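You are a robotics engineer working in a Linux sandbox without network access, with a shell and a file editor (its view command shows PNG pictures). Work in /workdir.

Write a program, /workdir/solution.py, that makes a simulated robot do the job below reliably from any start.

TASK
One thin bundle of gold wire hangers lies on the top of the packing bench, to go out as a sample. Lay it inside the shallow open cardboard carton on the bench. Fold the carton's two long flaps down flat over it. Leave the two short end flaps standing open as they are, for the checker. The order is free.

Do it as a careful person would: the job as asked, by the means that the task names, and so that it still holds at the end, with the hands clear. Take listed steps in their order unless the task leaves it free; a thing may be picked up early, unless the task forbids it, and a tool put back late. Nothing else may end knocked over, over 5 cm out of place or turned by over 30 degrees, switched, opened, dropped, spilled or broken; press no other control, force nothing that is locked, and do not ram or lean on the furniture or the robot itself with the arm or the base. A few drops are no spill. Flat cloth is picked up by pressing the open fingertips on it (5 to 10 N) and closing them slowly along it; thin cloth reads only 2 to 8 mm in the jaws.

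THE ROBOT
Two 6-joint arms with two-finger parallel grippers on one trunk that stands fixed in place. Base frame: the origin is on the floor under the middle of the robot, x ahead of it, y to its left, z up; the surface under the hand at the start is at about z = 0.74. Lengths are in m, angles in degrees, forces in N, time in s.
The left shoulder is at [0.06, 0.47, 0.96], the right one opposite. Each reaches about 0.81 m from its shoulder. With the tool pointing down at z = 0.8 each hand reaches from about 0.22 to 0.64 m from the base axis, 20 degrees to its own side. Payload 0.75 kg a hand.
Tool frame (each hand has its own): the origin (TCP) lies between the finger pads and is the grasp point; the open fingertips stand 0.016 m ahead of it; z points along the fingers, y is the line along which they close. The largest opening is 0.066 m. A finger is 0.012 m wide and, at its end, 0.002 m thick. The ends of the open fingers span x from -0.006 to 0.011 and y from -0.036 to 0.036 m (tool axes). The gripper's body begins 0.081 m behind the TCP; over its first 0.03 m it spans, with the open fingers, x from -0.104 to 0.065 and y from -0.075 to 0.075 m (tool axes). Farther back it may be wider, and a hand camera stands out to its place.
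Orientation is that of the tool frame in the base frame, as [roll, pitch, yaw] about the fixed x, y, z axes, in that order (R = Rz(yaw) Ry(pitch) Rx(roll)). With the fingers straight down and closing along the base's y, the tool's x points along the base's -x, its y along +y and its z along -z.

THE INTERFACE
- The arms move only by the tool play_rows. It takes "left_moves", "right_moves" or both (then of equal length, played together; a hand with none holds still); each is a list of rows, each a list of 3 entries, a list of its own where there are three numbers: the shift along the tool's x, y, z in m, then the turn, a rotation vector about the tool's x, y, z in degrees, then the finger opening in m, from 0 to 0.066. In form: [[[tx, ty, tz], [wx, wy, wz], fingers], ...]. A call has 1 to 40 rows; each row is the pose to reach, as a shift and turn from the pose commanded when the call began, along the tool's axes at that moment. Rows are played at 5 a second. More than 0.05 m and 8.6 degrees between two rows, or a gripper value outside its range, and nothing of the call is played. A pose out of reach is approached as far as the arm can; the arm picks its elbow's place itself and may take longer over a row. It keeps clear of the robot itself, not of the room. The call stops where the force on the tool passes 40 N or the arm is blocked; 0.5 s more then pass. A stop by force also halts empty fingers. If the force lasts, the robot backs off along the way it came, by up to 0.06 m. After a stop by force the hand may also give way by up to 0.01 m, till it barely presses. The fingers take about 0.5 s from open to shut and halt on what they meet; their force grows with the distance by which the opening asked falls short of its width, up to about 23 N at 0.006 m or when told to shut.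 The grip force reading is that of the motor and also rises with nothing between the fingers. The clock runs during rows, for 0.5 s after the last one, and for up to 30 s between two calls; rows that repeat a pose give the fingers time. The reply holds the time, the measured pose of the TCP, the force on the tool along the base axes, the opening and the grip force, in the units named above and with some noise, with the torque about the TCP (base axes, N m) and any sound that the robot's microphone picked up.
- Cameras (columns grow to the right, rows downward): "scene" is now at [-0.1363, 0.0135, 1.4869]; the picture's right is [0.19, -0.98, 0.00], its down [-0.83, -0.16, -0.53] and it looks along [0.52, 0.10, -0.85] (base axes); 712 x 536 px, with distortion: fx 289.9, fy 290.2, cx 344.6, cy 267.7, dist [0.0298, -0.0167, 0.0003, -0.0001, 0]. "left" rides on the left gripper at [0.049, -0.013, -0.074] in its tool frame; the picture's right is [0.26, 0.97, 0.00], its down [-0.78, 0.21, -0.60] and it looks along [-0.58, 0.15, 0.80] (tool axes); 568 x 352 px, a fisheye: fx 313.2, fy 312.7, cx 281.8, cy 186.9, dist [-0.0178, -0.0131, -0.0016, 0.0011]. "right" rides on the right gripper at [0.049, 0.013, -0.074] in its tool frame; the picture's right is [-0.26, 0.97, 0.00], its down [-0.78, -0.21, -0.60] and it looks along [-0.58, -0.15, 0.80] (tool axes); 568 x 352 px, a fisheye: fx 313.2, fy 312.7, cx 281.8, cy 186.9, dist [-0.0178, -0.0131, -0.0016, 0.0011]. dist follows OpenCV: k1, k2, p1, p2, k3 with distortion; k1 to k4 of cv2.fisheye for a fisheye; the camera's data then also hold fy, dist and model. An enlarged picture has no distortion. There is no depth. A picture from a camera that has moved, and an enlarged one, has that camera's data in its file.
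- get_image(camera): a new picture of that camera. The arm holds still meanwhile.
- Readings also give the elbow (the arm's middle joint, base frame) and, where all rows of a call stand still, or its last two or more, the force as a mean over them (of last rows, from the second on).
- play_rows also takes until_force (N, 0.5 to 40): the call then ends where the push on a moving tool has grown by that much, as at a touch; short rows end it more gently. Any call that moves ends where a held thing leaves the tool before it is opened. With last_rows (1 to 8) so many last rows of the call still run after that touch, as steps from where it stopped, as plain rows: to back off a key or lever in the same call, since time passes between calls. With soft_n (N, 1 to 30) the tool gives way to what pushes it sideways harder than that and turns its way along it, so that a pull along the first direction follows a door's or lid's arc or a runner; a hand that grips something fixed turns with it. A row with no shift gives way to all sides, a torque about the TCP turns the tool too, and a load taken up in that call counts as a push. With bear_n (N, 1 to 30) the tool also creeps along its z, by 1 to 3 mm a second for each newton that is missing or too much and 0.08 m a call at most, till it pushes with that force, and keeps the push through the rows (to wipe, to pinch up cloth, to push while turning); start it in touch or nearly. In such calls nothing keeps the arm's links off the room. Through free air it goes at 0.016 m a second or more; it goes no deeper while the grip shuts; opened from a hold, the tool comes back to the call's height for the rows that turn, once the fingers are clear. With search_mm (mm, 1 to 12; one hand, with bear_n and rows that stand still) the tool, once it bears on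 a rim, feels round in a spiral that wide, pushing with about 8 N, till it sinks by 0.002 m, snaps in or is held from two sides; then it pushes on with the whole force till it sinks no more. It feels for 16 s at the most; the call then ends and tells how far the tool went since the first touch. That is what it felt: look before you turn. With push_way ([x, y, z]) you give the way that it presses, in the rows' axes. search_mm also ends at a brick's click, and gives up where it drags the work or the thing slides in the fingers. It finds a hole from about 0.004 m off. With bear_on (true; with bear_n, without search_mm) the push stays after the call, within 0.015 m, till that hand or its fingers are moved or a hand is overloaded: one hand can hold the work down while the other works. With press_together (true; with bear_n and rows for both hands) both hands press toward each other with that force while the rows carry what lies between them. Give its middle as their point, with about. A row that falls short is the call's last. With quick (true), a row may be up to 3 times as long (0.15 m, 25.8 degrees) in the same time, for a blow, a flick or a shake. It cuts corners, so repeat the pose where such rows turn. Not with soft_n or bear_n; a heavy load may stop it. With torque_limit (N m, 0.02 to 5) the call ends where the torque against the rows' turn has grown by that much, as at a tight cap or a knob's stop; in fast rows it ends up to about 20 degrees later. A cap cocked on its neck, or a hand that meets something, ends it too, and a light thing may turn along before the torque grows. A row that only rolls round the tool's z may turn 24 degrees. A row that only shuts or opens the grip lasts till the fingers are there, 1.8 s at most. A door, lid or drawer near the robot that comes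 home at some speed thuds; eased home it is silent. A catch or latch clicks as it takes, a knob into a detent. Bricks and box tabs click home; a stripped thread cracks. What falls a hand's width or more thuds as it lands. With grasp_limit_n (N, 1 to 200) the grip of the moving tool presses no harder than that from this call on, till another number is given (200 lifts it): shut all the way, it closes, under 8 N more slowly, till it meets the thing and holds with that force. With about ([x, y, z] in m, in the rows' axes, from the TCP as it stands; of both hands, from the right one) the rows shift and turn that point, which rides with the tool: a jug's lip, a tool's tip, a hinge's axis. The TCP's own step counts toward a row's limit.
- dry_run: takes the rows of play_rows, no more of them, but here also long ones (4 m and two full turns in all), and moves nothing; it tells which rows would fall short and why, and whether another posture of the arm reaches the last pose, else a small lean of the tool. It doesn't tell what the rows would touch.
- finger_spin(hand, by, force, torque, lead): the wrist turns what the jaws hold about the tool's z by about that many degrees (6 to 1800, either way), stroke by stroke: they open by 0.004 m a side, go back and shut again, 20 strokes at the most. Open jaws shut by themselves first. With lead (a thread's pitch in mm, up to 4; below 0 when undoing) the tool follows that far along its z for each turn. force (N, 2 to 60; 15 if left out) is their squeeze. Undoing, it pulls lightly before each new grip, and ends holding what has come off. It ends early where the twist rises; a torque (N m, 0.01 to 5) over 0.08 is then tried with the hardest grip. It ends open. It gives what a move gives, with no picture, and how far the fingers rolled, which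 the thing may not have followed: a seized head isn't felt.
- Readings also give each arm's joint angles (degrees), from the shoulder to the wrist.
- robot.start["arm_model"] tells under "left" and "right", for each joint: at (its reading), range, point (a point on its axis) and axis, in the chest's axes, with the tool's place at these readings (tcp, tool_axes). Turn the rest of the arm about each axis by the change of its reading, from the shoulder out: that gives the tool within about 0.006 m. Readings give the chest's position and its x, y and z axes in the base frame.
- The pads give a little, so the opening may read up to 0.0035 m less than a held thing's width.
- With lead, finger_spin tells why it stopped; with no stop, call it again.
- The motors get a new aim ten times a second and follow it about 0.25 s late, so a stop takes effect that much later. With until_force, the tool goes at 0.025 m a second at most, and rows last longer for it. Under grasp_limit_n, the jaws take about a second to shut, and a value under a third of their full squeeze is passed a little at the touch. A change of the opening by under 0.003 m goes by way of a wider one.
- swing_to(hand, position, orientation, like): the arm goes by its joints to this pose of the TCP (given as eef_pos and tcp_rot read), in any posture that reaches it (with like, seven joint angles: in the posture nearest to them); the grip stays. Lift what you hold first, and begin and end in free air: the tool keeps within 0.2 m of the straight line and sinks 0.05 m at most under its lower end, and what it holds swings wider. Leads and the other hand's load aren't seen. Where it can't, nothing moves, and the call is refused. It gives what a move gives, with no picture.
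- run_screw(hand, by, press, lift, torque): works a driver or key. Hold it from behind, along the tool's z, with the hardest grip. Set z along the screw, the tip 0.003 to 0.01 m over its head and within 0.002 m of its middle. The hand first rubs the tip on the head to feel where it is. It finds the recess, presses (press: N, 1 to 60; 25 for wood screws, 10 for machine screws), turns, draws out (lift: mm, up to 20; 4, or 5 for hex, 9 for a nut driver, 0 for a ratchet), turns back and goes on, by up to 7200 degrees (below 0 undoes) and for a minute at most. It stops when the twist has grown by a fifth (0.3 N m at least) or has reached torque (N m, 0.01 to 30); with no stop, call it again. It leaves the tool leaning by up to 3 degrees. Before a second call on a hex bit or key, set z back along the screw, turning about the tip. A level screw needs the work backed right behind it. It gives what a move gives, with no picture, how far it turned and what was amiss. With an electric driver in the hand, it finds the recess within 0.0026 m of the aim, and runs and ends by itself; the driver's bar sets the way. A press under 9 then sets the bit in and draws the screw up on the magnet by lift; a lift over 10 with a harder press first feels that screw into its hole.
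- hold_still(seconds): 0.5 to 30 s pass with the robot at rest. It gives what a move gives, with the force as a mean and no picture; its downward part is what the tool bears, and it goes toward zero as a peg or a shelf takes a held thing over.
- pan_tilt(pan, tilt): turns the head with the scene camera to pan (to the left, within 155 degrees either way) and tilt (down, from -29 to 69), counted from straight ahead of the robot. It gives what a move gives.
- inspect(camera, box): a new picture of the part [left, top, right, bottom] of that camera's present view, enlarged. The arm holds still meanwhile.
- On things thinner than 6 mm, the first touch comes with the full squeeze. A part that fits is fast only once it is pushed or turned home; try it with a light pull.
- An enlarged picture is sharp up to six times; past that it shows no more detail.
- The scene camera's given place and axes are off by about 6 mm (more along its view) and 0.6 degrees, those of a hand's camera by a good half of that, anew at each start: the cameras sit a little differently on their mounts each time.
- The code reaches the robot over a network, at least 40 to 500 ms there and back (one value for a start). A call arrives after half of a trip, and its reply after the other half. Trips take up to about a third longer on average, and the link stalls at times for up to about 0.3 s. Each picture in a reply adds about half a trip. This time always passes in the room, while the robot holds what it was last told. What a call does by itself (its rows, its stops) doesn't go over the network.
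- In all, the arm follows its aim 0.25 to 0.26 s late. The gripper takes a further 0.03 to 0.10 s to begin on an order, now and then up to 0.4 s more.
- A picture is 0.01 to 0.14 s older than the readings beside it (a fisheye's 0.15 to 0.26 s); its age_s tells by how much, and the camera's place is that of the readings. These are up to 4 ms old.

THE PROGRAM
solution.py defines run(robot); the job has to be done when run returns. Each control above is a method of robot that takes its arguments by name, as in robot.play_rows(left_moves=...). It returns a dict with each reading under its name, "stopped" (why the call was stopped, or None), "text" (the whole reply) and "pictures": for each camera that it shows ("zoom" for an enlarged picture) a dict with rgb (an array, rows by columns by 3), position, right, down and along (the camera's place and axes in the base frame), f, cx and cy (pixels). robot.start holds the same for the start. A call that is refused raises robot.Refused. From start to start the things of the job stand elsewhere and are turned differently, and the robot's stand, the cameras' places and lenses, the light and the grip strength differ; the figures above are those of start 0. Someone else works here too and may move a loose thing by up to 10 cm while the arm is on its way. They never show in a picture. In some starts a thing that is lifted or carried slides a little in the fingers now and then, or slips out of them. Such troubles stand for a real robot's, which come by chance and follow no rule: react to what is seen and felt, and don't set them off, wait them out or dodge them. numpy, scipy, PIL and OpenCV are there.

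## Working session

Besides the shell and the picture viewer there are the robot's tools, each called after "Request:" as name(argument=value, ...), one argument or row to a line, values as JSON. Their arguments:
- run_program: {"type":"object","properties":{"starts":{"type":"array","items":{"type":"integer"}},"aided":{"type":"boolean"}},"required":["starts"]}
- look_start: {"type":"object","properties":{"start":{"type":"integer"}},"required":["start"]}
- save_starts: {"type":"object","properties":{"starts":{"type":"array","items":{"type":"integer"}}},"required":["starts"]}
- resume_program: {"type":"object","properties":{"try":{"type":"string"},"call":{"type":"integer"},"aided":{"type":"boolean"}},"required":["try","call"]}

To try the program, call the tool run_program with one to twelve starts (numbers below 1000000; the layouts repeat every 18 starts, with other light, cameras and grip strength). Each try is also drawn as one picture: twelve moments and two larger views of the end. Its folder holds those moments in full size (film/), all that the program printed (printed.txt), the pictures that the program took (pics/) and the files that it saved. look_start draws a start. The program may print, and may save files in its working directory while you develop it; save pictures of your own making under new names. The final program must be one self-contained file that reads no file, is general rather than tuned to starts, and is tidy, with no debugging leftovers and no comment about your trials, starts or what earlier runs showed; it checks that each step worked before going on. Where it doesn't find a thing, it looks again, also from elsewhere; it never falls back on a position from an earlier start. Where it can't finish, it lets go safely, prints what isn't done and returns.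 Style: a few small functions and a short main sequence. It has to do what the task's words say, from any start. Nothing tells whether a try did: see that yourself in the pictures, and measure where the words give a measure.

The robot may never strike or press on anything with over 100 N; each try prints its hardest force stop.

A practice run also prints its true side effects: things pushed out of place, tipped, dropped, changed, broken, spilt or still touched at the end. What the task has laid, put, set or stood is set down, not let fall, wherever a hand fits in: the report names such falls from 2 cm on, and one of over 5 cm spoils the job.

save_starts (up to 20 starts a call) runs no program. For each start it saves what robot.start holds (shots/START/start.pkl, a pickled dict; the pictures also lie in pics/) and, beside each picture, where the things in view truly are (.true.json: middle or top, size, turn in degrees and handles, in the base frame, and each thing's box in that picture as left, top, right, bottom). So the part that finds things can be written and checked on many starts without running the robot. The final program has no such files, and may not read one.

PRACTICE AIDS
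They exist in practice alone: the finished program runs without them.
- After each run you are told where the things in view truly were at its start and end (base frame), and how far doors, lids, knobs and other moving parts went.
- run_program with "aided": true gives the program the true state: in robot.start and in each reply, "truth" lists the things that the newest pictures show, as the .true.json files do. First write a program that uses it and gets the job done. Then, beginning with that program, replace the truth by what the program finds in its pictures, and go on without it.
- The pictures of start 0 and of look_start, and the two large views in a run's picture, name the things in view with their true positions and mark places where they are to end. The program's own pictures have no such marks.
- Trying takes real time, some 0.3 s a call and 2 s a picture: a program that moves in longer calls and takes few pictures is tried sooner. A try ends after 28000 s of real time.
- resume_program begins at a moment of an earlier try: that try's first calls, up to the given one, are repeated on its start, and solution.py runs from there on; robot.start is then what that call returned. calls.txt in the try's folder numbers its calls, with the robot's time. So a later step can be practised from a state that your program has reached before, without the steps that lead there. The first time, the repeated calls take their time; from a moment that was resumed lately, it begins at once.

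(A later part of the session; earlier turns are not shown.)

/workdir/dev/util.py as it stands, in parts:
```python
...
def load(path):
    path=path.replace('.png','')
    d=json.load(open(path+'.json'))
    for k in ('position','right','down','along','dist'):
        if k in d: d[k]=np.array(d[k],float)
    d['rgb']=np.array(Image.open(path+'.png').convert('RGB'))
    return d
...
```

View /tmp/a.png

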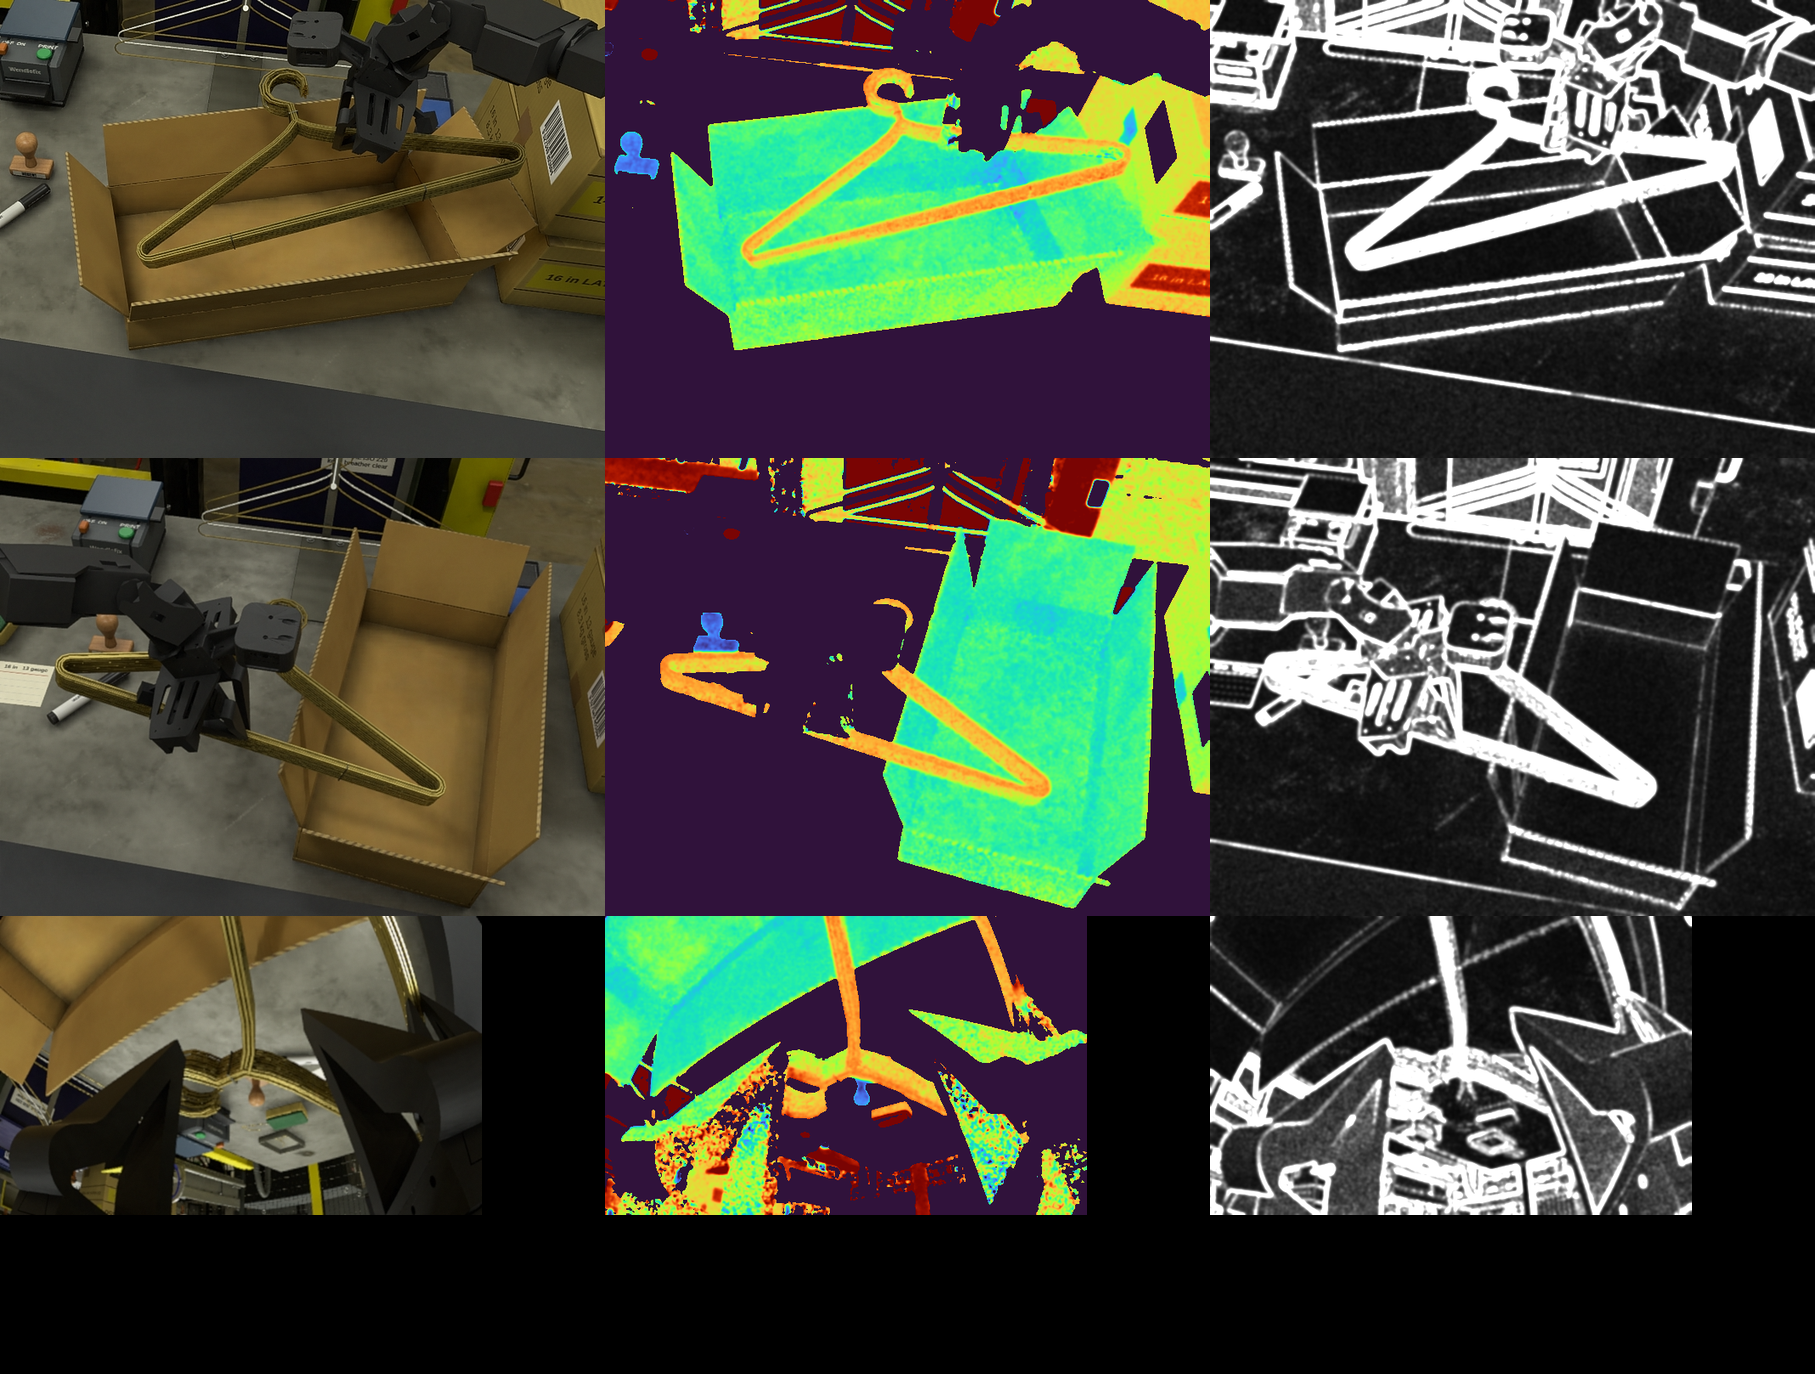

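```bash
cd /workdir; ls; ls dev runs; cat dev/base.py; cat dev/util.py
```

```text
dev
pics
runs
shots
solution.py
start0
dev:
base.py
e1.py
e2.py
e3.py
e4.py
e5.py
ik.py
t.py
util.py

runs:
002_start0
003_start0
004_start0
005_start0
005_start5
006_start0
006_start5
007_start0
007_start5
008_start0
import numpy as np, cv2, time, pickle
from scipy.spatial.transform import Rotation as Rot
OPEN=0.066
def rz(a): return Rot.from_euler('z',a,degrees=True).as_matrix()
def rot(v): return Rot.from_rotvec(np.asarray(v,float),degrees=True).as_matrix()
def rvec(R): return Rot.from_matrix(R).as_rotvec(degrees=True)
def pose(p,R=np.eye(3)):
    T=np.eye(4);T[:3,:3]=R;T[:3,3]=p;return T
inv=np.linalg.inv
DOWN=np.diag([-1.,1,-1])
def down(p,yaw=0): return pose(p,rz(yaw)@DOWN)
def shifted(T,d): return pose(T[:3,3]+d,T[:3,:3])
class Arm:
    def __init__(s,robot,side):
        s.robot,s.side=robot,side; s.r=robot.start; s.cmd=s.now; s.grip=min(s.r[side+'_grip_width'],OPEN)
    @property
    def now(s): return pose(s.r[s.side+'_eef_pos'],Rot.from_euler('xyz',s.r[s.side+'_tcp_rot'],degrees=True).as_matrix())
    @property
    def width(s): return s.r[s.side+'_grip_width']
    def say(s,t=''):
        d=inv(s.cmd)@s.now
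        print(t,s.side,'t',s.r['clock'],'pos',s.r[s.side+'_eef_pos'],'rot',s.r[s.side+'_tcp_rot'],'err',np.round((s.now-s.cmd)[:3,3]*1000,1),np.round(s.cmd[:3,:3]@rvec(d[:3,:3]),1),'F',s.r[s.side+'_contact_force'],'T',s.r[s.side+'_wrist_torque'],'w',s.width,s.r[s.side+'_finger_force'],'q',s.r[s.side+'_joint angles'],s.r['stopped'] or '')
    def path(s,goals,step=0.03,turn=7):
        out=[];a=s.cmd
        for b in goals:
            w=rvec(a[:3,:3].T@b[:3,:3]);d=b[:3,3]-a[:3,3]
            n=max(1,int(np.ceil(max(np.linalg.norm(d)/step,np.linalg.norm(w)/turn))))
            out+=[pose(a[:3,3]+d*k/n,a[:3,:3]@rot(w*k/n)) for k in range(1,n+1)]
            a=b
        return out
    def move(s,*goals,grip=None,step=0.03,turn=7,**kw):
        if grip is not None: s.grip=grip
        P=s.path(goals or [s.cmd]*4,step,turn)
        for i in range(0,len(P),40):
            rel=[inv(s.cmd)@T for T in P[i:i+40]]
            rows=[[T[:3,3].tolist(),rvec(T[:3,:3]).tolist(),s.grip] for T in rel]
            s.r=s.robot.play_rows(**{s.side+'_moves':rows},**kw)
            if s.r['stopped']:
                print('STOP',s.r['stopped']); s.cmd=s.now; return False
            s.cmd=P[i:i+40][-1]
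        return True
    def settle(s,goal,n=2):
        for _ in range(n):
            e=goal@inv(s.now)
            s.move(e@s.cmd)
def truth(r,name):
    for t in r['truth']:
        if t['name']==name and 'centre' in t: return t
    for t in r['truth']:
        if t['name']==name and 'top' in t: return dict(t,centre=[*t['top'][:2],0.777])
def box_around(pic,P,m=12):
    Q=(np.asarray(P)-pic['position'])@np.array([pic['right'],pic['down'],pic['along']]).T
    uv=Q[:,:2]/Q[:,2:]*pic['f']+[pic['cx'],pic['cy']]
    lo=np.maximum(uv.min(0)-m,0);hi=np.minimum(uv.max(0)+m,[712,536])
    return [int(x) for x in (*lo,*hi)]
def zoom(robot,pic,c,r=0.25):
    c=np.asarray(c)
    return robot.inspect(camera='scene',box=box_around(pic,[c+[r,0,0],c-[r,0,0],c+[0,r,0],c-[0,r,0]]))
import json, numpy as np, cv2, glob, pickle
from PIL import Image
def load(path):
    path=path.replace('.png','')
    d=json.load(open(path+'.json'))
    for k in ('position','right','down','along','dist'):
        if k in d: d[k]=np.array(d[k],float)
    d['rgb']=np.array(Image.open(path+'.png').convert('RGB'))
    return d
def project(p,P):
    P=np.asarray(P,float)
    Q=(P-p['position'])@np.array([p['right'],p['down'],p['along']]).T
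    x,y=Q[...,0]/Q[...,2],Q[...,1]/Q[...,2]
    if 'dist' in p:
        k=p['dist']; r2=x*x+y*y
        if p.get('model')=='fisheye':
            r=np.sqrt(r2)+1e-12; t=np.arctan(r); s=t*(1+k[0]*t**2+k[1]*t**4+k[2]*t**6+k[3]*t**8)/r
            x,y=x*s,y*s
        else:
            s=1+k[0]*r2+k[1]*r2**2+k[4]*r2**3
            x,y=x*s+2*k[2]*x*y+k[3]*(r2+2*x*x),y*s+k[2]*(r2+2*y*y)+2*k[3]*x*y
    return np.stack([p['cx']+p['f']*x,p['cy']+p.get('fy',p['f'])*y],-1)
def onplane(p,uv,z):
    uv=np.asarray(uv,float)
    d=((uv[...,:1]-p['cx'])/p['f'])*p['right']+((uv[...,1:]-p['cy'])/p['f'])*p['down']+p['along']
    return p['position']+d*((z-p['position'][2])/d[...,2:])
def topview(p,z,x0,x1,y0,y1,s=0.0005):
    xs=np.arange(x1,x0,-s); ys=np.arange(y1,y0,-s)
    X,Y=np.meshgrid(xs,ys,indexing='ij')
    uv=project(p,np.stack([X,Y,np.full_like(X,z)],-1)).astype(np.float32)
    return cv2.remap(p['rgb'],uv[...,0],uv[...,1],cv2.INTER_CUBIC)
def save(a,n): Image.fromarray(a).save(n)
def montage(files,out,cols=2,scale=1.0):
    ims=[Image.open(f).convert('RGB') if isinstance(f,str) else Image.fromarray(f) for f in files]
    w=int(max(i.width for i in ims)*scale);h=int(max(i.height for i in ims)*scale)
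    W=Image.new('RGB',(w*cols,h*((len(ims)+cols-1)//cols)))
    for k,i in enumerate(ims): W.paste(i.resize((int(i.width*scale),int(i.height*scale)),Image.LANCZOS),((k%cols)*w,(k//cols)*h))
    W.save(out)
```

```bash
cd /workdir; cat dev/e4.py; cat dev/ik.py; cat dev/e2.py; cat dev/e5.py
```

```text
def hold(p,along,lean): return pose(p,rz(along)@rot([0,lean,0])@np.diag([1.,-1,-1]))
NAME='thin hanger bundle'
def tb(r):
    b=truth(r,NAME)
    return None if b is None else (b['centre'],b['yaw'],b['tilt'],b['handles'][0],b['foot_top_z'])
def cmp(tag,arm,G):
    b=truth(arm.r,NAME)
    if b is None: print(tag,'unseen');return
    B=arm.now@inv(G)
    v=np.array(b['centre'])-b['handles'][0]
    print(tag,'t',arm.r['clock'],'err',np.round(B[:3,:3].T@(b['centre']-B[:3,3])*1000),'v',np.round(np.degrees(B[:3,:3].T@v/0.093),1)[[0,2]],'w',arm.width,tb(arm.r))
def flaps(r): return [(t['name'][14:19],t['now']) for t in r['truth'] if 'flap' in t['name']], truth(r,'sample carton')
LOG=[]
def snap(robot,tag,r):
    for k,p in r['pictures'].items():
        LOG.append(dict(tag=tag,cam=k,pic=p,truth=r.get('truth'),L=ARMS[0].now,R=ARMS[1].now))
    return r
ARMS=[]
LP=down([0.30,0.45,1.08]);RP=down([0.2,-0.33,1.12])
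GL=hold([-0.025,-0.093,0.007],180,35);GR=hold([0.045,-0.003,0.005],-25,18)
def run(robot):
    L=Arm(robot,'left');R=Arm(robot,'right');ARMS[:]=[L,R]
    try:
        for k in range(3):
            R.move(shifted(R.cmd,[0,0,max(0,1.0-R.cmd[2,3])]),RP,grip=OPEN);L.move(shifted(L.cmd,[0,0,max(0,1.0-L.cmd[2,3])]),LP,grip=OPEN)
            if job(robot,L,R): break
            print('LOST')
    finally: pickle.dump(LOG,open('log.pkl','wb'))
def carton(r):
    c=truth(r,'sample carton')
    opts=[pose([*c['centre'][:2],0.761],rz(c['yaw']+a)) for a in (0,180)]
    return min(opts,key=lambda C:np.linalg.norm((hoverat(C)@GR@[0,0,-0.2,1])[:3]-[0.06,-0.47,0.96]))
def hoverat(C): return shifted(C,[0,0,0.21])@pose([0,0.006,0],rot([8,0,0]))
def job(robot,L,R):
    robot.pan_tilt(pan=10,tilt=54)
    r=snap(robot,'wide',robot.get_image(camera='scene'));pic=r['pictures']['scene']
    c=truth(r,'sample carton');b=truth(r,NAME)
    snap(robot,'carton',zoom(robot,pic,[*c['centre'][:2],0.82],0.3))
    snap(robot,'bundle',zoom(robot,pic,b['centre'],0.24))
    if b['centre'][1]<0.25: print('OUT OF REACH',tb(r));return True
    for k in range(3):
        B=pose(b['centre'],rz(b['yaw']))
        L.move(shifted(B@GL,[0,0,0.15]),shifted(B@GL,[0,0,0.05]),grip=0.05);L.settle(shifted(B@GL,[0,0,0.05]),1)
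        r=snap(robot,'above',zoom(robot,pic,b['centre'],0.28));b2=truth(r,NAME)
        if np.linalg.norm(np.subtract(b2['centre'],b['centre']))<0.003: break
        print('MOVED',b,b2);b=b2
    L.move(shifted(L.cmd,[0,0,-0.05]),step=0.012);L.say('down');print(tb(L.r))
    L.move(grip=0);L.say('shut');cmp('shut',L,GL)
    H=pose([0.37,0.03,0.985],rz(-90))
    if not L.move(shifted(L.cmd,[0,0,0.05]),step=0.012):L.say();return
    cmp('lift',L,GL)
    if not L.move(shifted(B,[0,0,0.24])@GL,step=0.025,turn=6):L.say();return
    cmp('up',L,GL)
    if not L.move(H@pose([0,0,0.012],rot([8,0,0]))@GL,step=0.025,turn=6):L.say();return
    L.say('H');cmp('H',L,GL)
    if L.width<0.003: return
    r=snap(robot,'held',zoom(robot,pic,H[:3,3],0.27));b=truth(r,NAME)
    Hn=pose(b['centre'],rz(b['yaw']))
    pre=Hn@GR@pose([0,0,-0.06])
    R.move(shifted(pre,[0,-0.1,0.03]),pre,grip=0.05);R.settle(pre,1);R.say('pre')
    snap(robot,'handover',robot.get_image(camera='right'))
    snap(robot,'handover',zoom(robot,pic,H[:3,3],0.27))
    R.move(R.cmd@pose([0,0,0.04]),step=0.015);R.settle(Hn@GR,1);R.say('in')
    R.move(grip=0);R.say('shut');cmp('both',R,GR)
    snap(robot,'both',zoom(robot,pic,H[:3,3],0.27))
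    if R.width<0.003: print('MISSED');return True
    L.move(grip=0.06);L.move(L.cmd@pose([0,0,-0.06]));L.move(LP)
    R.r=L.r;R.say('took');cmp('took',R,GR)
    r=snap(robot,'took',robot.get_image(camera='scene'));C=carton(r)
    hover=hoverat(C)
    if not R.move(shifted(hover,[0,0,0.03])@GR,hover@GR,step=0.025,turn=6):R.say();return
    R.settle(hover@GR,1);R.say('hover');cmp('hover',R,GR)
    if R.width<0.003: return
    for z in (0.21,0.14):
        r=snap(robot,'hover%g'%z,zoom(robot,pic,[*C[:2,3],0.8+z/2],0.3));b=truth(r,NAME)
        want=shifted(C,[0,0,z-0.07])@pose([0,0.006,0])
        v=np.array(b['centre'])-b['handles'][0]
        dy=(np.degrees(np.arctan2(C[1,1],C[0,1]))-np.degrees(np.arctan2(v[1],v[0]))+180)%360-180
        print('fix',np.round((want[:3,3]-b['centre'])*1000),round(dy,1))
        R.move(pose(want[:3,3],rz(dy))@pose(-np.array(b['centre']))@R.cmd,step=0.012);cmp(z,R,GR)
    R.move(shifted(R.cmd,-0.012*C[:3,1]),step=0.005);cmp('side',R,GR)
    for k in range(4):
        P=(R.cmd@inv(GR))[:3,3]
        R.move(pose(P+[0,0,-0.02],rot(-2.7*C[:3,0]*(k>0)))@pose(-P)@R.cmd,step=0.007);R.say('low');cmp('low',R,GR)
    R.move(grip=0.03);cmp('open',R,GR)
    R.move(shifted(R.cmd,[0,0,0.22]),RP);print(flaps(R.r))
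    snap(robot,'laid',zoom(robot,pic,[*C[:2,3],0.82],0.3))
    return True
from base import *
import pickle
S=pickle.load(open('/workdir/shots/0/start.pkl','rb'))
def fk(side,q,jac=False):
    m=S['arm_model'][side];T=np.eye(4);ax=[];pt=[]
    for a,p,at,qq in zip(m['axis'],m['point'],m['at'],q):
        a=np.array(a,float);p=np.array(p)+[0,0,0.96]
        ax.append(T[:3,:3]@a);pt.append((T@[*p,1])[:3])
        R=rot(a*(qq-at));T=T@pose(p-R@p,R)
    E=T@pose(np.array(m['tcp'])+[0,0,0.96],Rot.from_matrix(np.array(m['tool_axes']).T).as_matrix())
    if jac: return E,np.array([np.r_[np.cross(a,E[:3,3]-p),0.2*a] for a,p in zip(ax,pt)]).T,pt
    return E
def ik(side,T,q):
    q=np.array(q,float)
    for _ in range(60):
        E,J,_p=fk(side,q,True)
        e=np.r_[T[:3,3]-E[:3,3],0.2*np.radians(rvec(T[:3,:3]@E[:3,:3].T))]
        if np.linalg.norm(e)<1e-4: break
        d=np.degrees(np.linalg.solve(J.T@J+1e-5*np.eye(7),J.T@e));q+=d*min(1,10/np.abs(d).max())
    return q,np.linalg.norm(e)
def follow(side,poses,q=None):
    q=q if q is not None else S['arm_model'][side]['at'];a=fk(side,q);out=[];Q=[]
    for b in poses:
        w=rvec(a[:3,:3].T@b[:3,:3]);d=b[:3,3]-a[:3,3];worst=0
        for k in range(1,16):
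            q,e=ik(side,pose(a[:3,3]+d*k/15,a[:3,:3]@rot(w*k/15)),q);Q.append(q);worst=max(worst,e)
        out.append((np.round(np.delete(q,2)).astype(int).tolist(),round(worst,3)));a=b
    return out,np.array(Q)
def flaps(r): return [(t['name'][14:19],t['now']) for t in r['truth'] if 'flap' in t['name']], truth(r,'sample carton')['centre'], truth(r,'sample carton')['yaw']
def run(robot):
    L=Arm(robot,'left');R=Arm(robot,'right');pic=robot.start['pictures']['scene']
    L.move(down([0.3,0.5,1.0]))
    c=truth(robot.start,'sample carton');C=pose([*c['centre'][:2],0.817],rz(c['yaw']))
    def at(side,ang,r,u=0.08):
        a=np.radians(ang)
        return down((C@[u,side*(0.103-r*np.sin(a)),r*np.cos(a),1])[:3]+[0,0,0.016],c['yaw']+90)
    side=-1
    R.move(shifted(at(side,-45,0.08),[0,0,0.1]),grip=0);R.move(at(side,-45,0.08));R.say();print(flaps(R.r))
    for a in (-20,0,20,40,60):
        R.move(at(side,a,0.075),step=0.015);R.say(a);print(flaps(R.r))
    zoom(robot,pic,c['centre'],0.27)
    R.move(shifted(at(side,60,0.075),[0,0,0.1]),step=0.02);print('released',flaps(R.r))
    R.r=robot.hold_still(seconds=3);print('later',flaps(R.r))
    R.move(shifted(at(side,0,0.075),[0,0,0.06]),at(side,0,0.075),at(side,30,0.07),at(side,60,0.07),step=0.02)
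    for a in (80,90,100,110,120):
        R.move(at(side,a,0.07),step=0.01);R.say(a);print(flaps(R.r))
        if a in(90,120): zoom(robot,pic,c['centre'],0.27)
        R.move(shifted(at(side,70,0.06),[0,0,0.05]),step=0.02);print('   released',flaps(R.r))
        R.r=robot.hold_still(seconds=3);print('   later',flaps(R.r))
    R.move(down([0.3,-0.3,1.1]))
    R.r=robot.hold_still(seconds=30);print('   later',flaps(R.r))
    zoom(robot,pic,c['centre'],0.27)
def hold(p,along,lean): return pose(p,rz(along)@rot([0,lean,0])@np.diag([1.,-1,-1]))
NAME='thin hanger bundle'
def ang(r):
    b=truth(r,NAME);v=np.array(b['centre'])-b['handles'][0]
    be=np.arcsin((v[2]+0.002)/0.093);h=b['foot_top_z'][1]-b['foot_top_z'][0]
    return 'about u %.0f about v %.0f tilt %d z %.3f'%(np.degrees(be),np.degrees(np.arcsin(np.clip((h-0.027-0.194*abs(np.sin(be)))/0.395,-1,1))),b['tilt'],b['centre'][2])
def run(robot):
    L=Arm(robot,'left');pic=robot.start['pictures']['scene']
    B0=pose([0.36,0.50,0.754],rz(-90))
    tests=[([0,-0.093,0.005],180,0),([-0.012,-0.093,0.005],180,0),([-0.025,-0.093,0.005],180,0),([0.025,-0.093,0.005],180,0),
       ([0,-0.093,0.008],180,30),([-0.012,-0.093,0.008],180,30),([0.012,-0.093,0.008],180,30),([-0.025,-0.093,0.008],180,30),
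       ([0.028,0.004,0.005],-25,0),([0.028,0.004,0.006],-25,20),([0.038,0,0.006],-25,20),([0.048,-0.005,0.006],-25,20),([0.02,0.009,0.006],-25,20)]
    L.move(down([0.3,0.5,0.95]))
    for t in tests:
        G=hold(*t)
        b=truth(L.r,NAME);B=pose(b['centre'],rz(b['yaw']))
        L.move(shifted(B@G,[0,0,0.09]),shifted(B@G,[0,0,0.04]),grip=0.045);L.settle(shifted(B@G,[0,0,0.04]),1)
        L.move(shifted(L.cmd,[0,0,-0.04]),step=0.012)
        L.move(grip=0);b=truth(L.r,NAME);B=pose(b['centre'],rz(b['yaw']))
        print(t,'at',np.round((inv(B)@L.now)[:3,3]*1000,1),'w',L.width,L.r['left_finger_force'],L.r['left_contact_force'])
        low=L.cmd
        L.move(shifted(low,[0,0,0.11]),step=0.015);print('   lift',ang(L.r),L.width,L.r['left_contact_force'],L.r['left_wrist_torque'])
        L.move(shifted(low,[0,-0.07,0.15]),shifted(low,[0,0,0.15]),step=0.025);print('   shake',ang(L.r),L.width)
        L.r=robot.hold_still(seconds=8);print('   held',ang(L.r),L.width)
        if t[2]: zoom(robot,pic,L.now[:3,3],0.1)
        L.move(shifted(B0@inv(B)@low,[0,0,0.1]),B0@inv(B)@low,step=0.02)
        L.move(grip=0.04);L.move(shifted(L.cmd,[0,0,0.08]))
```

View /workdir/start0/pics/000_scene.png

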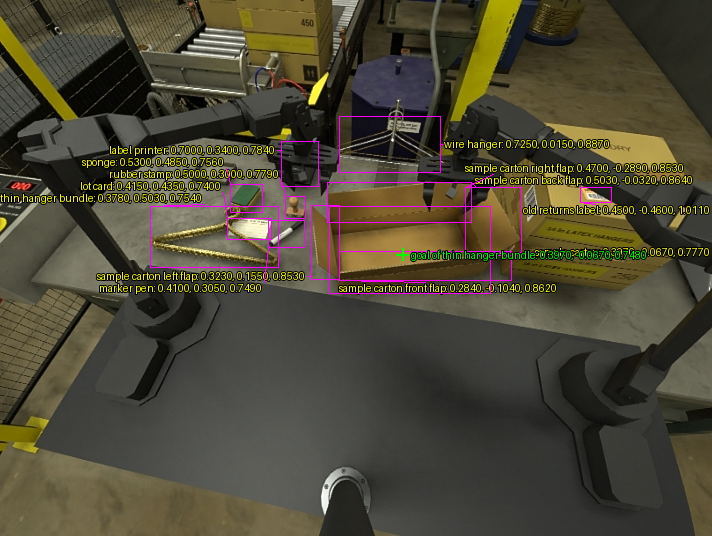

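```bash
cd /workdir; ls runs/006_start0 runs/006_start0/pics runs/006_start0/film; cat runs/006_start0/printed.txt; python -c "
import json,glob
for i in range(18):
    t=json.load(open(glob.glob('shots/%d/pics/*scene*.true.json'%i)[0]))
    if i==0: print(json.dumps(t)[:4000])
"
```

```text
runs/006_start0:
calls.txt
film
film.png
log.pkl
pics
printed.txt
solution.py

runs/006_start0/film:
00_0s.png
01_5s.png
02_12s.png
03_18s.png
04_25s.png
05_32s.png
06_43s.png
07_47s.png
08_55s.png
09_61s.png
10_75s.png
11_76s.png

runs/006_start0/pics:
000_left.json
000_left.png
000_right.json
000_right.png
000_scene.json
000_scene.png
005_scene.json
005_scene.png
006_zoom.json
006_zoom.png
007_zoom.json
007_zoom.png
011_zoom.json
011_zoom.png
022_right.json
022_right.png
023_zoom.json
023_zoom.png
026_right.json
026_right.png
033_scene.json
033_scene.png
037_zoom.json
037_zoom.png
039_zoom.json
039_zoom.png
042_zoom.json
042_zoom.png
049_zoom.json
049_zoom.png
053_zoom.json
053_zoom.png
down left t 15.6 pos [0.2869, 0.5024, 0.7575] rot [-180.0, 0.3, 89.6] err [ 4.3 -3.9  3.8] [-0.9 -0.7  0.1] F [2.0, 0.6, 5.3] T [-0.06, 0.3, 0.05] w 0.0501 0.2 q [-8.3, 13.1, 0.0, 146.7, 0.6, 20.2, -99.3] 
([0.378, 0.503, 0.754], -90.0, 0, [0.285, 0.503, 0.756], [0.74, 0.768])
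shut left t 17.6 pos [0.2865, 0.5024, 0.7569] rot [-179.9, 0.3, 90.2] err [ 3.9 -3.9  3.2] [-0.9 -0.6  0.7] F [-1.5, -1.5, 7.5] T [0.15, 0.25, 0.1] w 0.0074 23.4 q [-8.3, 13.2, 0.0, 146.8, 0.6, 20.2, -98.7] 
shut t 17.6 centre err (bundle axes mm) [-0.  1.  1.] v-axis [ 0.2 -1.1] w 0.0074 ([0.38, 0.503, 0.754], -90.0, 0, [0.286, 0.503, 0.756], [0.74, 0.768])
lift t 19.5 centre err (bundle axes mm) [  1.   0. -12.] v-axis [ 2.  -8.4] w 0.0086 ([0.367, 0.499, 0.776], -93.0, 9, [0.275, 0.503, 0.794], [0.747, 0.805])
mid t 24.7 centre err (bundle axes mm) [  4.  -6. -16.] v-axis [ 1.8 -9.2] w 0.0086 ([0.36, 0.216, 1.011], -26.0, 8, [0.318, 0.133, 1.026], [0.973, 1.048])
H left t 28.6 pos [0.3294, 0.0043, 1.2117] rot [-93.8, 25.5, -173.8] err [ 1.3 -0.1 -8.7] [ 1.5  0.2 -0.2] F [2.9, -0.9, -1.3] T [-0.03, 0.17, -0.32] w 0.0071 23.1 q [47.9, 0.7, 0.0, 96.0, 93.8, 34.4, -32.5] 
H t 28.6 centre err (bundle axes mm) [-7.  6. -2.] v-axis [1.9 0.7] w 0.0071 ([0.366, 0.009, 1.119], 7.0, 85, [0.324, -0.003, 1.202], [0.941, 1.296])
pre right t 33.2 pos [0.3198, -0.0868, 1.1053] rot [86.3, -0.4, 172.7] err [-2.  -2.1  2.6] [-0.  -0.1 -0.1] F [-7.1, -6.8, 2.2] T [-0.38, -0.02, -0.26] w 0.0659 0.0 q [38.4, -1.6, 0.0, 125.9, 123.1, 56.4, -45.8] 
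in right t 37.1 pos [0.332, 0.0025, 1.1106] rot [86.5, -0.3, 172.7] err [-1.4 -3.3  1.9] [ 0.1 -0.2  0.1] F [-8.6, -12.6, -0.8] T [0.18, -0.13, 0.31] w 0.0659 0.1 q [48.1, 9.5, 0.0, 110.0, 128.9, 46.8, -47.1] 
shut right t 39.6 pos [0.3335, 0.0049, 1.1028] rot [87.5, -0.4, 172.5] err [ 0.1 -0.9 -5.9] [-0.9  0.  -0.1] F [-5.1, -7.8, 0.7] T [-0.03, -0.01, 0.07] w 0.0067 23.3 q [48.2, 10.3, 0.0, 109.9, 128.8, 46.3, -47.2] 
both t 39.6 centre err (bundle axes mm) [ 6. -2.  4.] v-axis [-1.7 -2.4] w 0.0067 ([0.366, 0.009, 1.118], 6.0, 84, [0.325, -0.004, 1.201], [0.941, 1.295])
took right t 46.7 pos [0.3341, 0.0051, 1.0994] rot [87.8, -0.9, 172.5] err [ 0.7 -0.7 -9.3] [-1.1  0.6 -0.1] F [-2.9, -2.9, 0.0] T [0.28, 0.12, 0.15] w 0.0067 23.1 q [48.2, 10.6, 0.0, 109.9, 128.8, 46.2, -46.9] 
took t 46.7 centre err (bundle axes mm) [ 6. -1.  4.] v-axis [-1.4 -5.1] w 0.0067 ([0.367, 0.009, 1.114], 5.0, 81, [0.328, -0.008, 1.197], [0.939, 1.288])
hover right t 55.5 pos [0.413, -0.1052, 0.9702] rot [-172.3, 18.1, -94.4] err [-0.9 -0.1 -1.3] [-0.9 -0.2  0.9] F [2.1, 2.4, 0.0] T [-0.54, -0.21, 0.06] w 0.0073 23.3 q [43.5, 18.4, 0.0, 84.7, 7.2, 58.5, -43.7] 
hover t 55.5 centre err (bundle axes mm) [ 3.  0. -5.] v-axis [-1.2  3.1] w 0.0073 ([0.404, -0.067, 0.962], 107.0, 162, [0.317, -0.098, 0.944], [0.881, 1.043])
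fix [ -1.   2. -59.] -1.8
0.21 right t 57.8 pos [0.4115, -0.1054, 0.912] rot [-172.2, 18.3, -96.0] err [ 0.2 -1.9 -0.5] [-0.7 -0.2  1. ] F [2.5, 2.1, -0.3] T [-0.5, -0.14, 0.08] w 0.0073 23.1 q [43.8, 21.5, 0.0, 91.6, 7.5, 48.1, -43.0] 
0.21 t 57.8 centre err (bundle axes mm) [ 2.  0. -4.] v-axis [-1.6  3. ] w 0.0073 ([0.403, -0.066, 0.904], 105.0, 162, [0.316, -0.095, 0.886], [0.823, 0.985])
([('back ', -10.0), ('front', -20.0), ('right', -30.0), ('left ', -30.0)], {'name': 'sample carton', 'centre': [0.397, -0.067, 0.777], 'size': [0.425, 0.21, 0.075], 'yaw': -72.0, 'tilt': 0, 'foot_top_z': [0.74, 0.815]})
fix [ -0.   1. -71.] -0.4
0.14 right t 60.4 pos [0.4108, -0.1049, 0.8412] rot [-172.3, 18.4, -96.6] err [ 0.  -2.2 -0.3] [-0.6 -0.2  0.9] F [2.7, 3.6, 0.0] T [-0.5, -0.17, 0.11] w 0.0073 23.2 q [44.0, 27.8, 0.0, 96.4, 9.0, 37.0, -44.4] 
0.14 t 60.4 centre err (bundle axes mm) [ 1. -1. -3.] v-axis [-1.6  3.6] w 0.0073 ([0.401, -0.065, 0.834], 105.0, 162, [0.314, -0.093, 0.815], [0.754, 0.913])
([('back ', -10.0), ('front', -20.0), ('right', -30.0), ('left ', -30.0)], {'name': 'sample carton', 'centre': [0.397, -0.067, 0.777], 'size': [0.425, 0.21, 0.075], 'yaw': -72.0, 'tilt': 0, 'foot_top_z': [0.74, 0.815]})
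fix [  2.  -0. -65.] 0.2
side right t 62.3 pos [0.3985, -0.1112, 0.8268] rot [-173.4, 17.5, -97.8] err [  1.1  -4.2 -14.7] [-1.4  1.   0.1] F [14.5, 11.8, -3.3] T [-0.26, 0.06, 0.1] w 0.0072 23.6 q [44.6, 27.8, 0.0, 99.4, 9.1, 35.2, -43.2] 
side t 62.3 centre err (bundle axes mm) [ 1. -1. -3.] v-axis [-1.1  3.7] w 0.0072 ([0.389, -0.071, 0.82], 104.0, 164, [0.301, -0.097, 0.803], [0.747, 0.893])
([('back ', -10.0), ('front', -20.0), ('right', -30.0), ('left ', -30.0)], {'name': 'sample carton', 'centre': [0.391, -0.069, 0.777], 'size': [0.425, 0.21, 0.075], 'yaw': -73.0, 'tilt': 0, 'foot_top_z': [0.74, 0.815]})
low right t 63.8 pos [0.3984, -0.1086, 0.8231] rot [-172.4, 18.8, -97.4] err [ 1.  -1.6  1.6] [-0.2 -0.1  0.1] F [1.9, 0.3, 0.3] T [-0.25, 0.09, 0.17] w 0.0072 23.2 q [44.8, 28.0, 0.0, 100.5, 9.9, 32.4, -44.1] 
low t 63.8 centre err (bundle axes mm) [ 0. -1. -3.] v-axis [-1.9  3.6] w 0.0072 ([0.389, -0.068, 0.817], 105.0, 164, [0.302, -0.095, 0.798], [0.747, 0.888])
low right t 65.2 pos [0.3962, -0.1098, 0.8002] rot [-175.2, 17.4, -98.3] err [-1.4 -2.8 -1.5] [-0.4  0.2  0.1] F [-10.8, -11.1, 0.0] T [0.19, -0.41, -0.05] w 0.0073 22.9 q [44.3, 31.3, 0.0, 99.3, 12.0, 33.2, -45.8] 
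low t 65.2 centre err (bundle axes mm) [ 1. -2.  2.] v-axis [-1.7  6.5] w 0.0073 ([0.386, -0.07, 0.798], 105.0, 168, [0.298, -0.097, 0.779], [0.748, 0.849])
low right t 66.6 pos [0.3952, -0.1099, 0.7813] rot [-177.9, 16.3, -99.3] err [-2.5 -3.  -0.6] [-0.2  0.3 -0.1] F [-11.9, -10.6, 1.2] T [0.08, -0.31, -0.07] w 0.0074 23.0 q [43.9, 34.5, 0.0, 97.5, 14.1, 34.4, -47.3] 
low t 66.6 centre err (bundle axes mm) [ 2. -2.  4.] v-axis [-1.2  8.7] w 0.0074 ([0.385, -0.071, 0.782], 106.0, 170, [0.296, -0.097, 0.764], [0.748, 0.817])
low right t 68.1 pos [0.3974, -0.107, 0.7689] rot [-180.0, 15.5, -99.9] err [-0.5 -0.1  6.8] [ 0.1 -0.1 -0.1] F [-15.1, -16.2, 8.8] T [0.2, -0.25, -0.13] w 0.0072 23.4 q [43.4, 37.3, 0.0, 94.8, 15.6, 36.4, -48.4] 
low t 68.1 centre err (bundle axes mm) [ 3. -2.  6.] v-axis [-1.2  7.2] w 0.0072 ([0.387, -0.069, 0.771], 106.0, 174, [0.298, -0.095, 0.759], [0.748, 0.794])
open t 70.4 centre err (bundle axes mm) [ 3. -3. -4.] v-axis [-1.7  0.7] w 0.0301 ([0.388, -0.068, 0.761], 106.0, 180, [0.299, -0.095, 0.759], [0.748, 0.775])
end t 75.3 centre err (bundle axes mm) [-313. -118. -299.] v-axis [-54.9  14.7] w 0.0301 ([0.388, -0.068, 0.761], 106.0, 180, [0.299, -0.095, 0.759], [0.748, 0.775])
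([('back ', -10.0), ('front', -20.0), ('right', -30.0), ('left ', -30.0)], {'name': 'sample carton', 'top': [0.386, -0.071, 0.748], 'size': [0.409, 0.194], 'yaw': -74.0, 'centre': [0.386, -0.071, 0.777]})
{"time_s": 0.0, "things": [{"name": "thin hanger bundle", "centre": [0.378, 0.503, 0.754], "size": [0.395, 0.194, 0.027], "yaw": -90.0, "tilt": 0, "foot_top_z": [0.74, 0.768], "handles": [[0.285, 0.503, 0.756]], "box": [150, 206, 278, 267]}, {"name": "sample carton", "top": [0.397, -0.067, 0.748], "size": [0.409, 0.194], "yaw": -72.0}, {"name": "sample carton back flap", "centre": [0.503, -0.032, 0.864], "handles": [[0.508, -0.03, 0.899]], "moves": "turns", "axis": [0.31, -0.95, 0.0], "pivot": [0.495, -0.035, 0.817], "now": -10.0, "shut_open": [90.0, 0.0], "box": [327, 182, 471, 222]}, {"name": "sample carton front flap", "centre": [0.284, -0.104, 0.862], "handles": [[0.272, -0.108, 0.895]], "moves": "turns", "axis": [-0.31, 0.95, 0.0], "pivot": [0.299, -0.099, 0.817], "now": -20.0, "shut_open": [90.0, 0.0], "box": [339, 251, 511, 280]}, {"name": "sample carton left flap", "centre": [0.323, 0.155, 0.853], "handles": [[0.318, 0.172, 0.884]], "moves": "turns", "axis": [0.95, 0.31, 0.0], "pivot": [0.331, 0.133, 0.812], "now": -30.0, "shut_open": [90.0, 0.0], "box": [311, 205, 339, 279]}, {"name": "sample carton right flap", "centre": [0.47, -0.289, 0.853], "handles": [[0.476, -0.306, 0.884]], "moves": "turns", "axis": [-0.95, -0.31, 0.0], "pivot": [0.463, -0.267, 0.812], "now": -30.0, "shut_open": [90.0, 0.0], "box": [465, 187, 521, 255]}, {"name": "marker pen", "centre": [0.41, 0.305, 0.749], "size": [0.135, 0.02, 0.018], "yaw": -35.0, "tilt": 0, "foot_top_z": [0.74, 0.758], "box": [268, 220, 304, 247]}, {"name": "sample carton", "centre": [0.397, -0.067, 0.777], "size":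 [0.425, 0.21, 0.075], "yaw": -72.0, "tilt": 0, "foot_top_z": [0.74, 0.815], "box": [329, 206, 490, 293]}, {"name": "rubber stamp", "centre": [0.5, 0.3, 0.779], "size": [0.062, 0.032, 0.078], "yaw": -90.0, "tilt": 0, "foot_top_z": [0.74, 0.818], "handles": [[0.5, 0.3, 0.801]], "box": [285, 196, 305, 218]}, {"name": "old returns label", "centre": [0.45, -0.46, 1.011], "size": [0.06, 0.04, 0.0], "yaw": -86.0, "tilt": 0, "foot_top_z": [1.01, 1.011], "box": [580, 187, 611, 202]}, {"name": "lot card", "centre": [0.415, 0.435, 0.74], "size": [0.127, 0.076, 0.0], "yaw": -87.0, "tilt": 0, "foot_top_z": [0.74, 0.74], "box": [227, 218, 271, 239]}, {"name": "print key", "centre": [0.659, 0.312, 0.832], "handles": [[0.659, 0.312, 0.835]], "moves": "slides", "axis": [0.0, 0.0, -1.0], "now": -0.0, "shut_open": [0.0, 0.003]}, {"name": "printer power switch", "centre": [0.658, 0.377, 0.834], "handles": [[0.658, 0.377, 0.835]], "moves": "slides", "axis": [0.0, -1.0, 0.0], "now": 0.0, "shut_open": [0.0, 0.016]}, {"name": "sponge", "centre": [0.53, 0.485, 0.756], "corners": [[0.579, 0.507, 0.743], [0.491, 0.522, 0.743], [0.481, 0.463, 0.757], [0.569, 0.448, 0.769]], "top_z": 0.772, "box": [230, 184, 262, 212]}, {"name": "label printer", "centre": [0.7, 0.34, 0.784], "size": [0.11, 0.18, 0.088], "yaw": -90.0, "tilt": 0, "foot_top_z": [0.74, 0.828], "box": [281, 141, 318, 186]}, {"name": "wire hanger", "centre": [0.725, 0.015, 0.887], "size": [0.4, 0.003, 0.192], "yaw": -90.0, "tilt": 0, "foot_top_z": [0.79, 0.983], "box": [339, 116, 440, 172]}]}
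```

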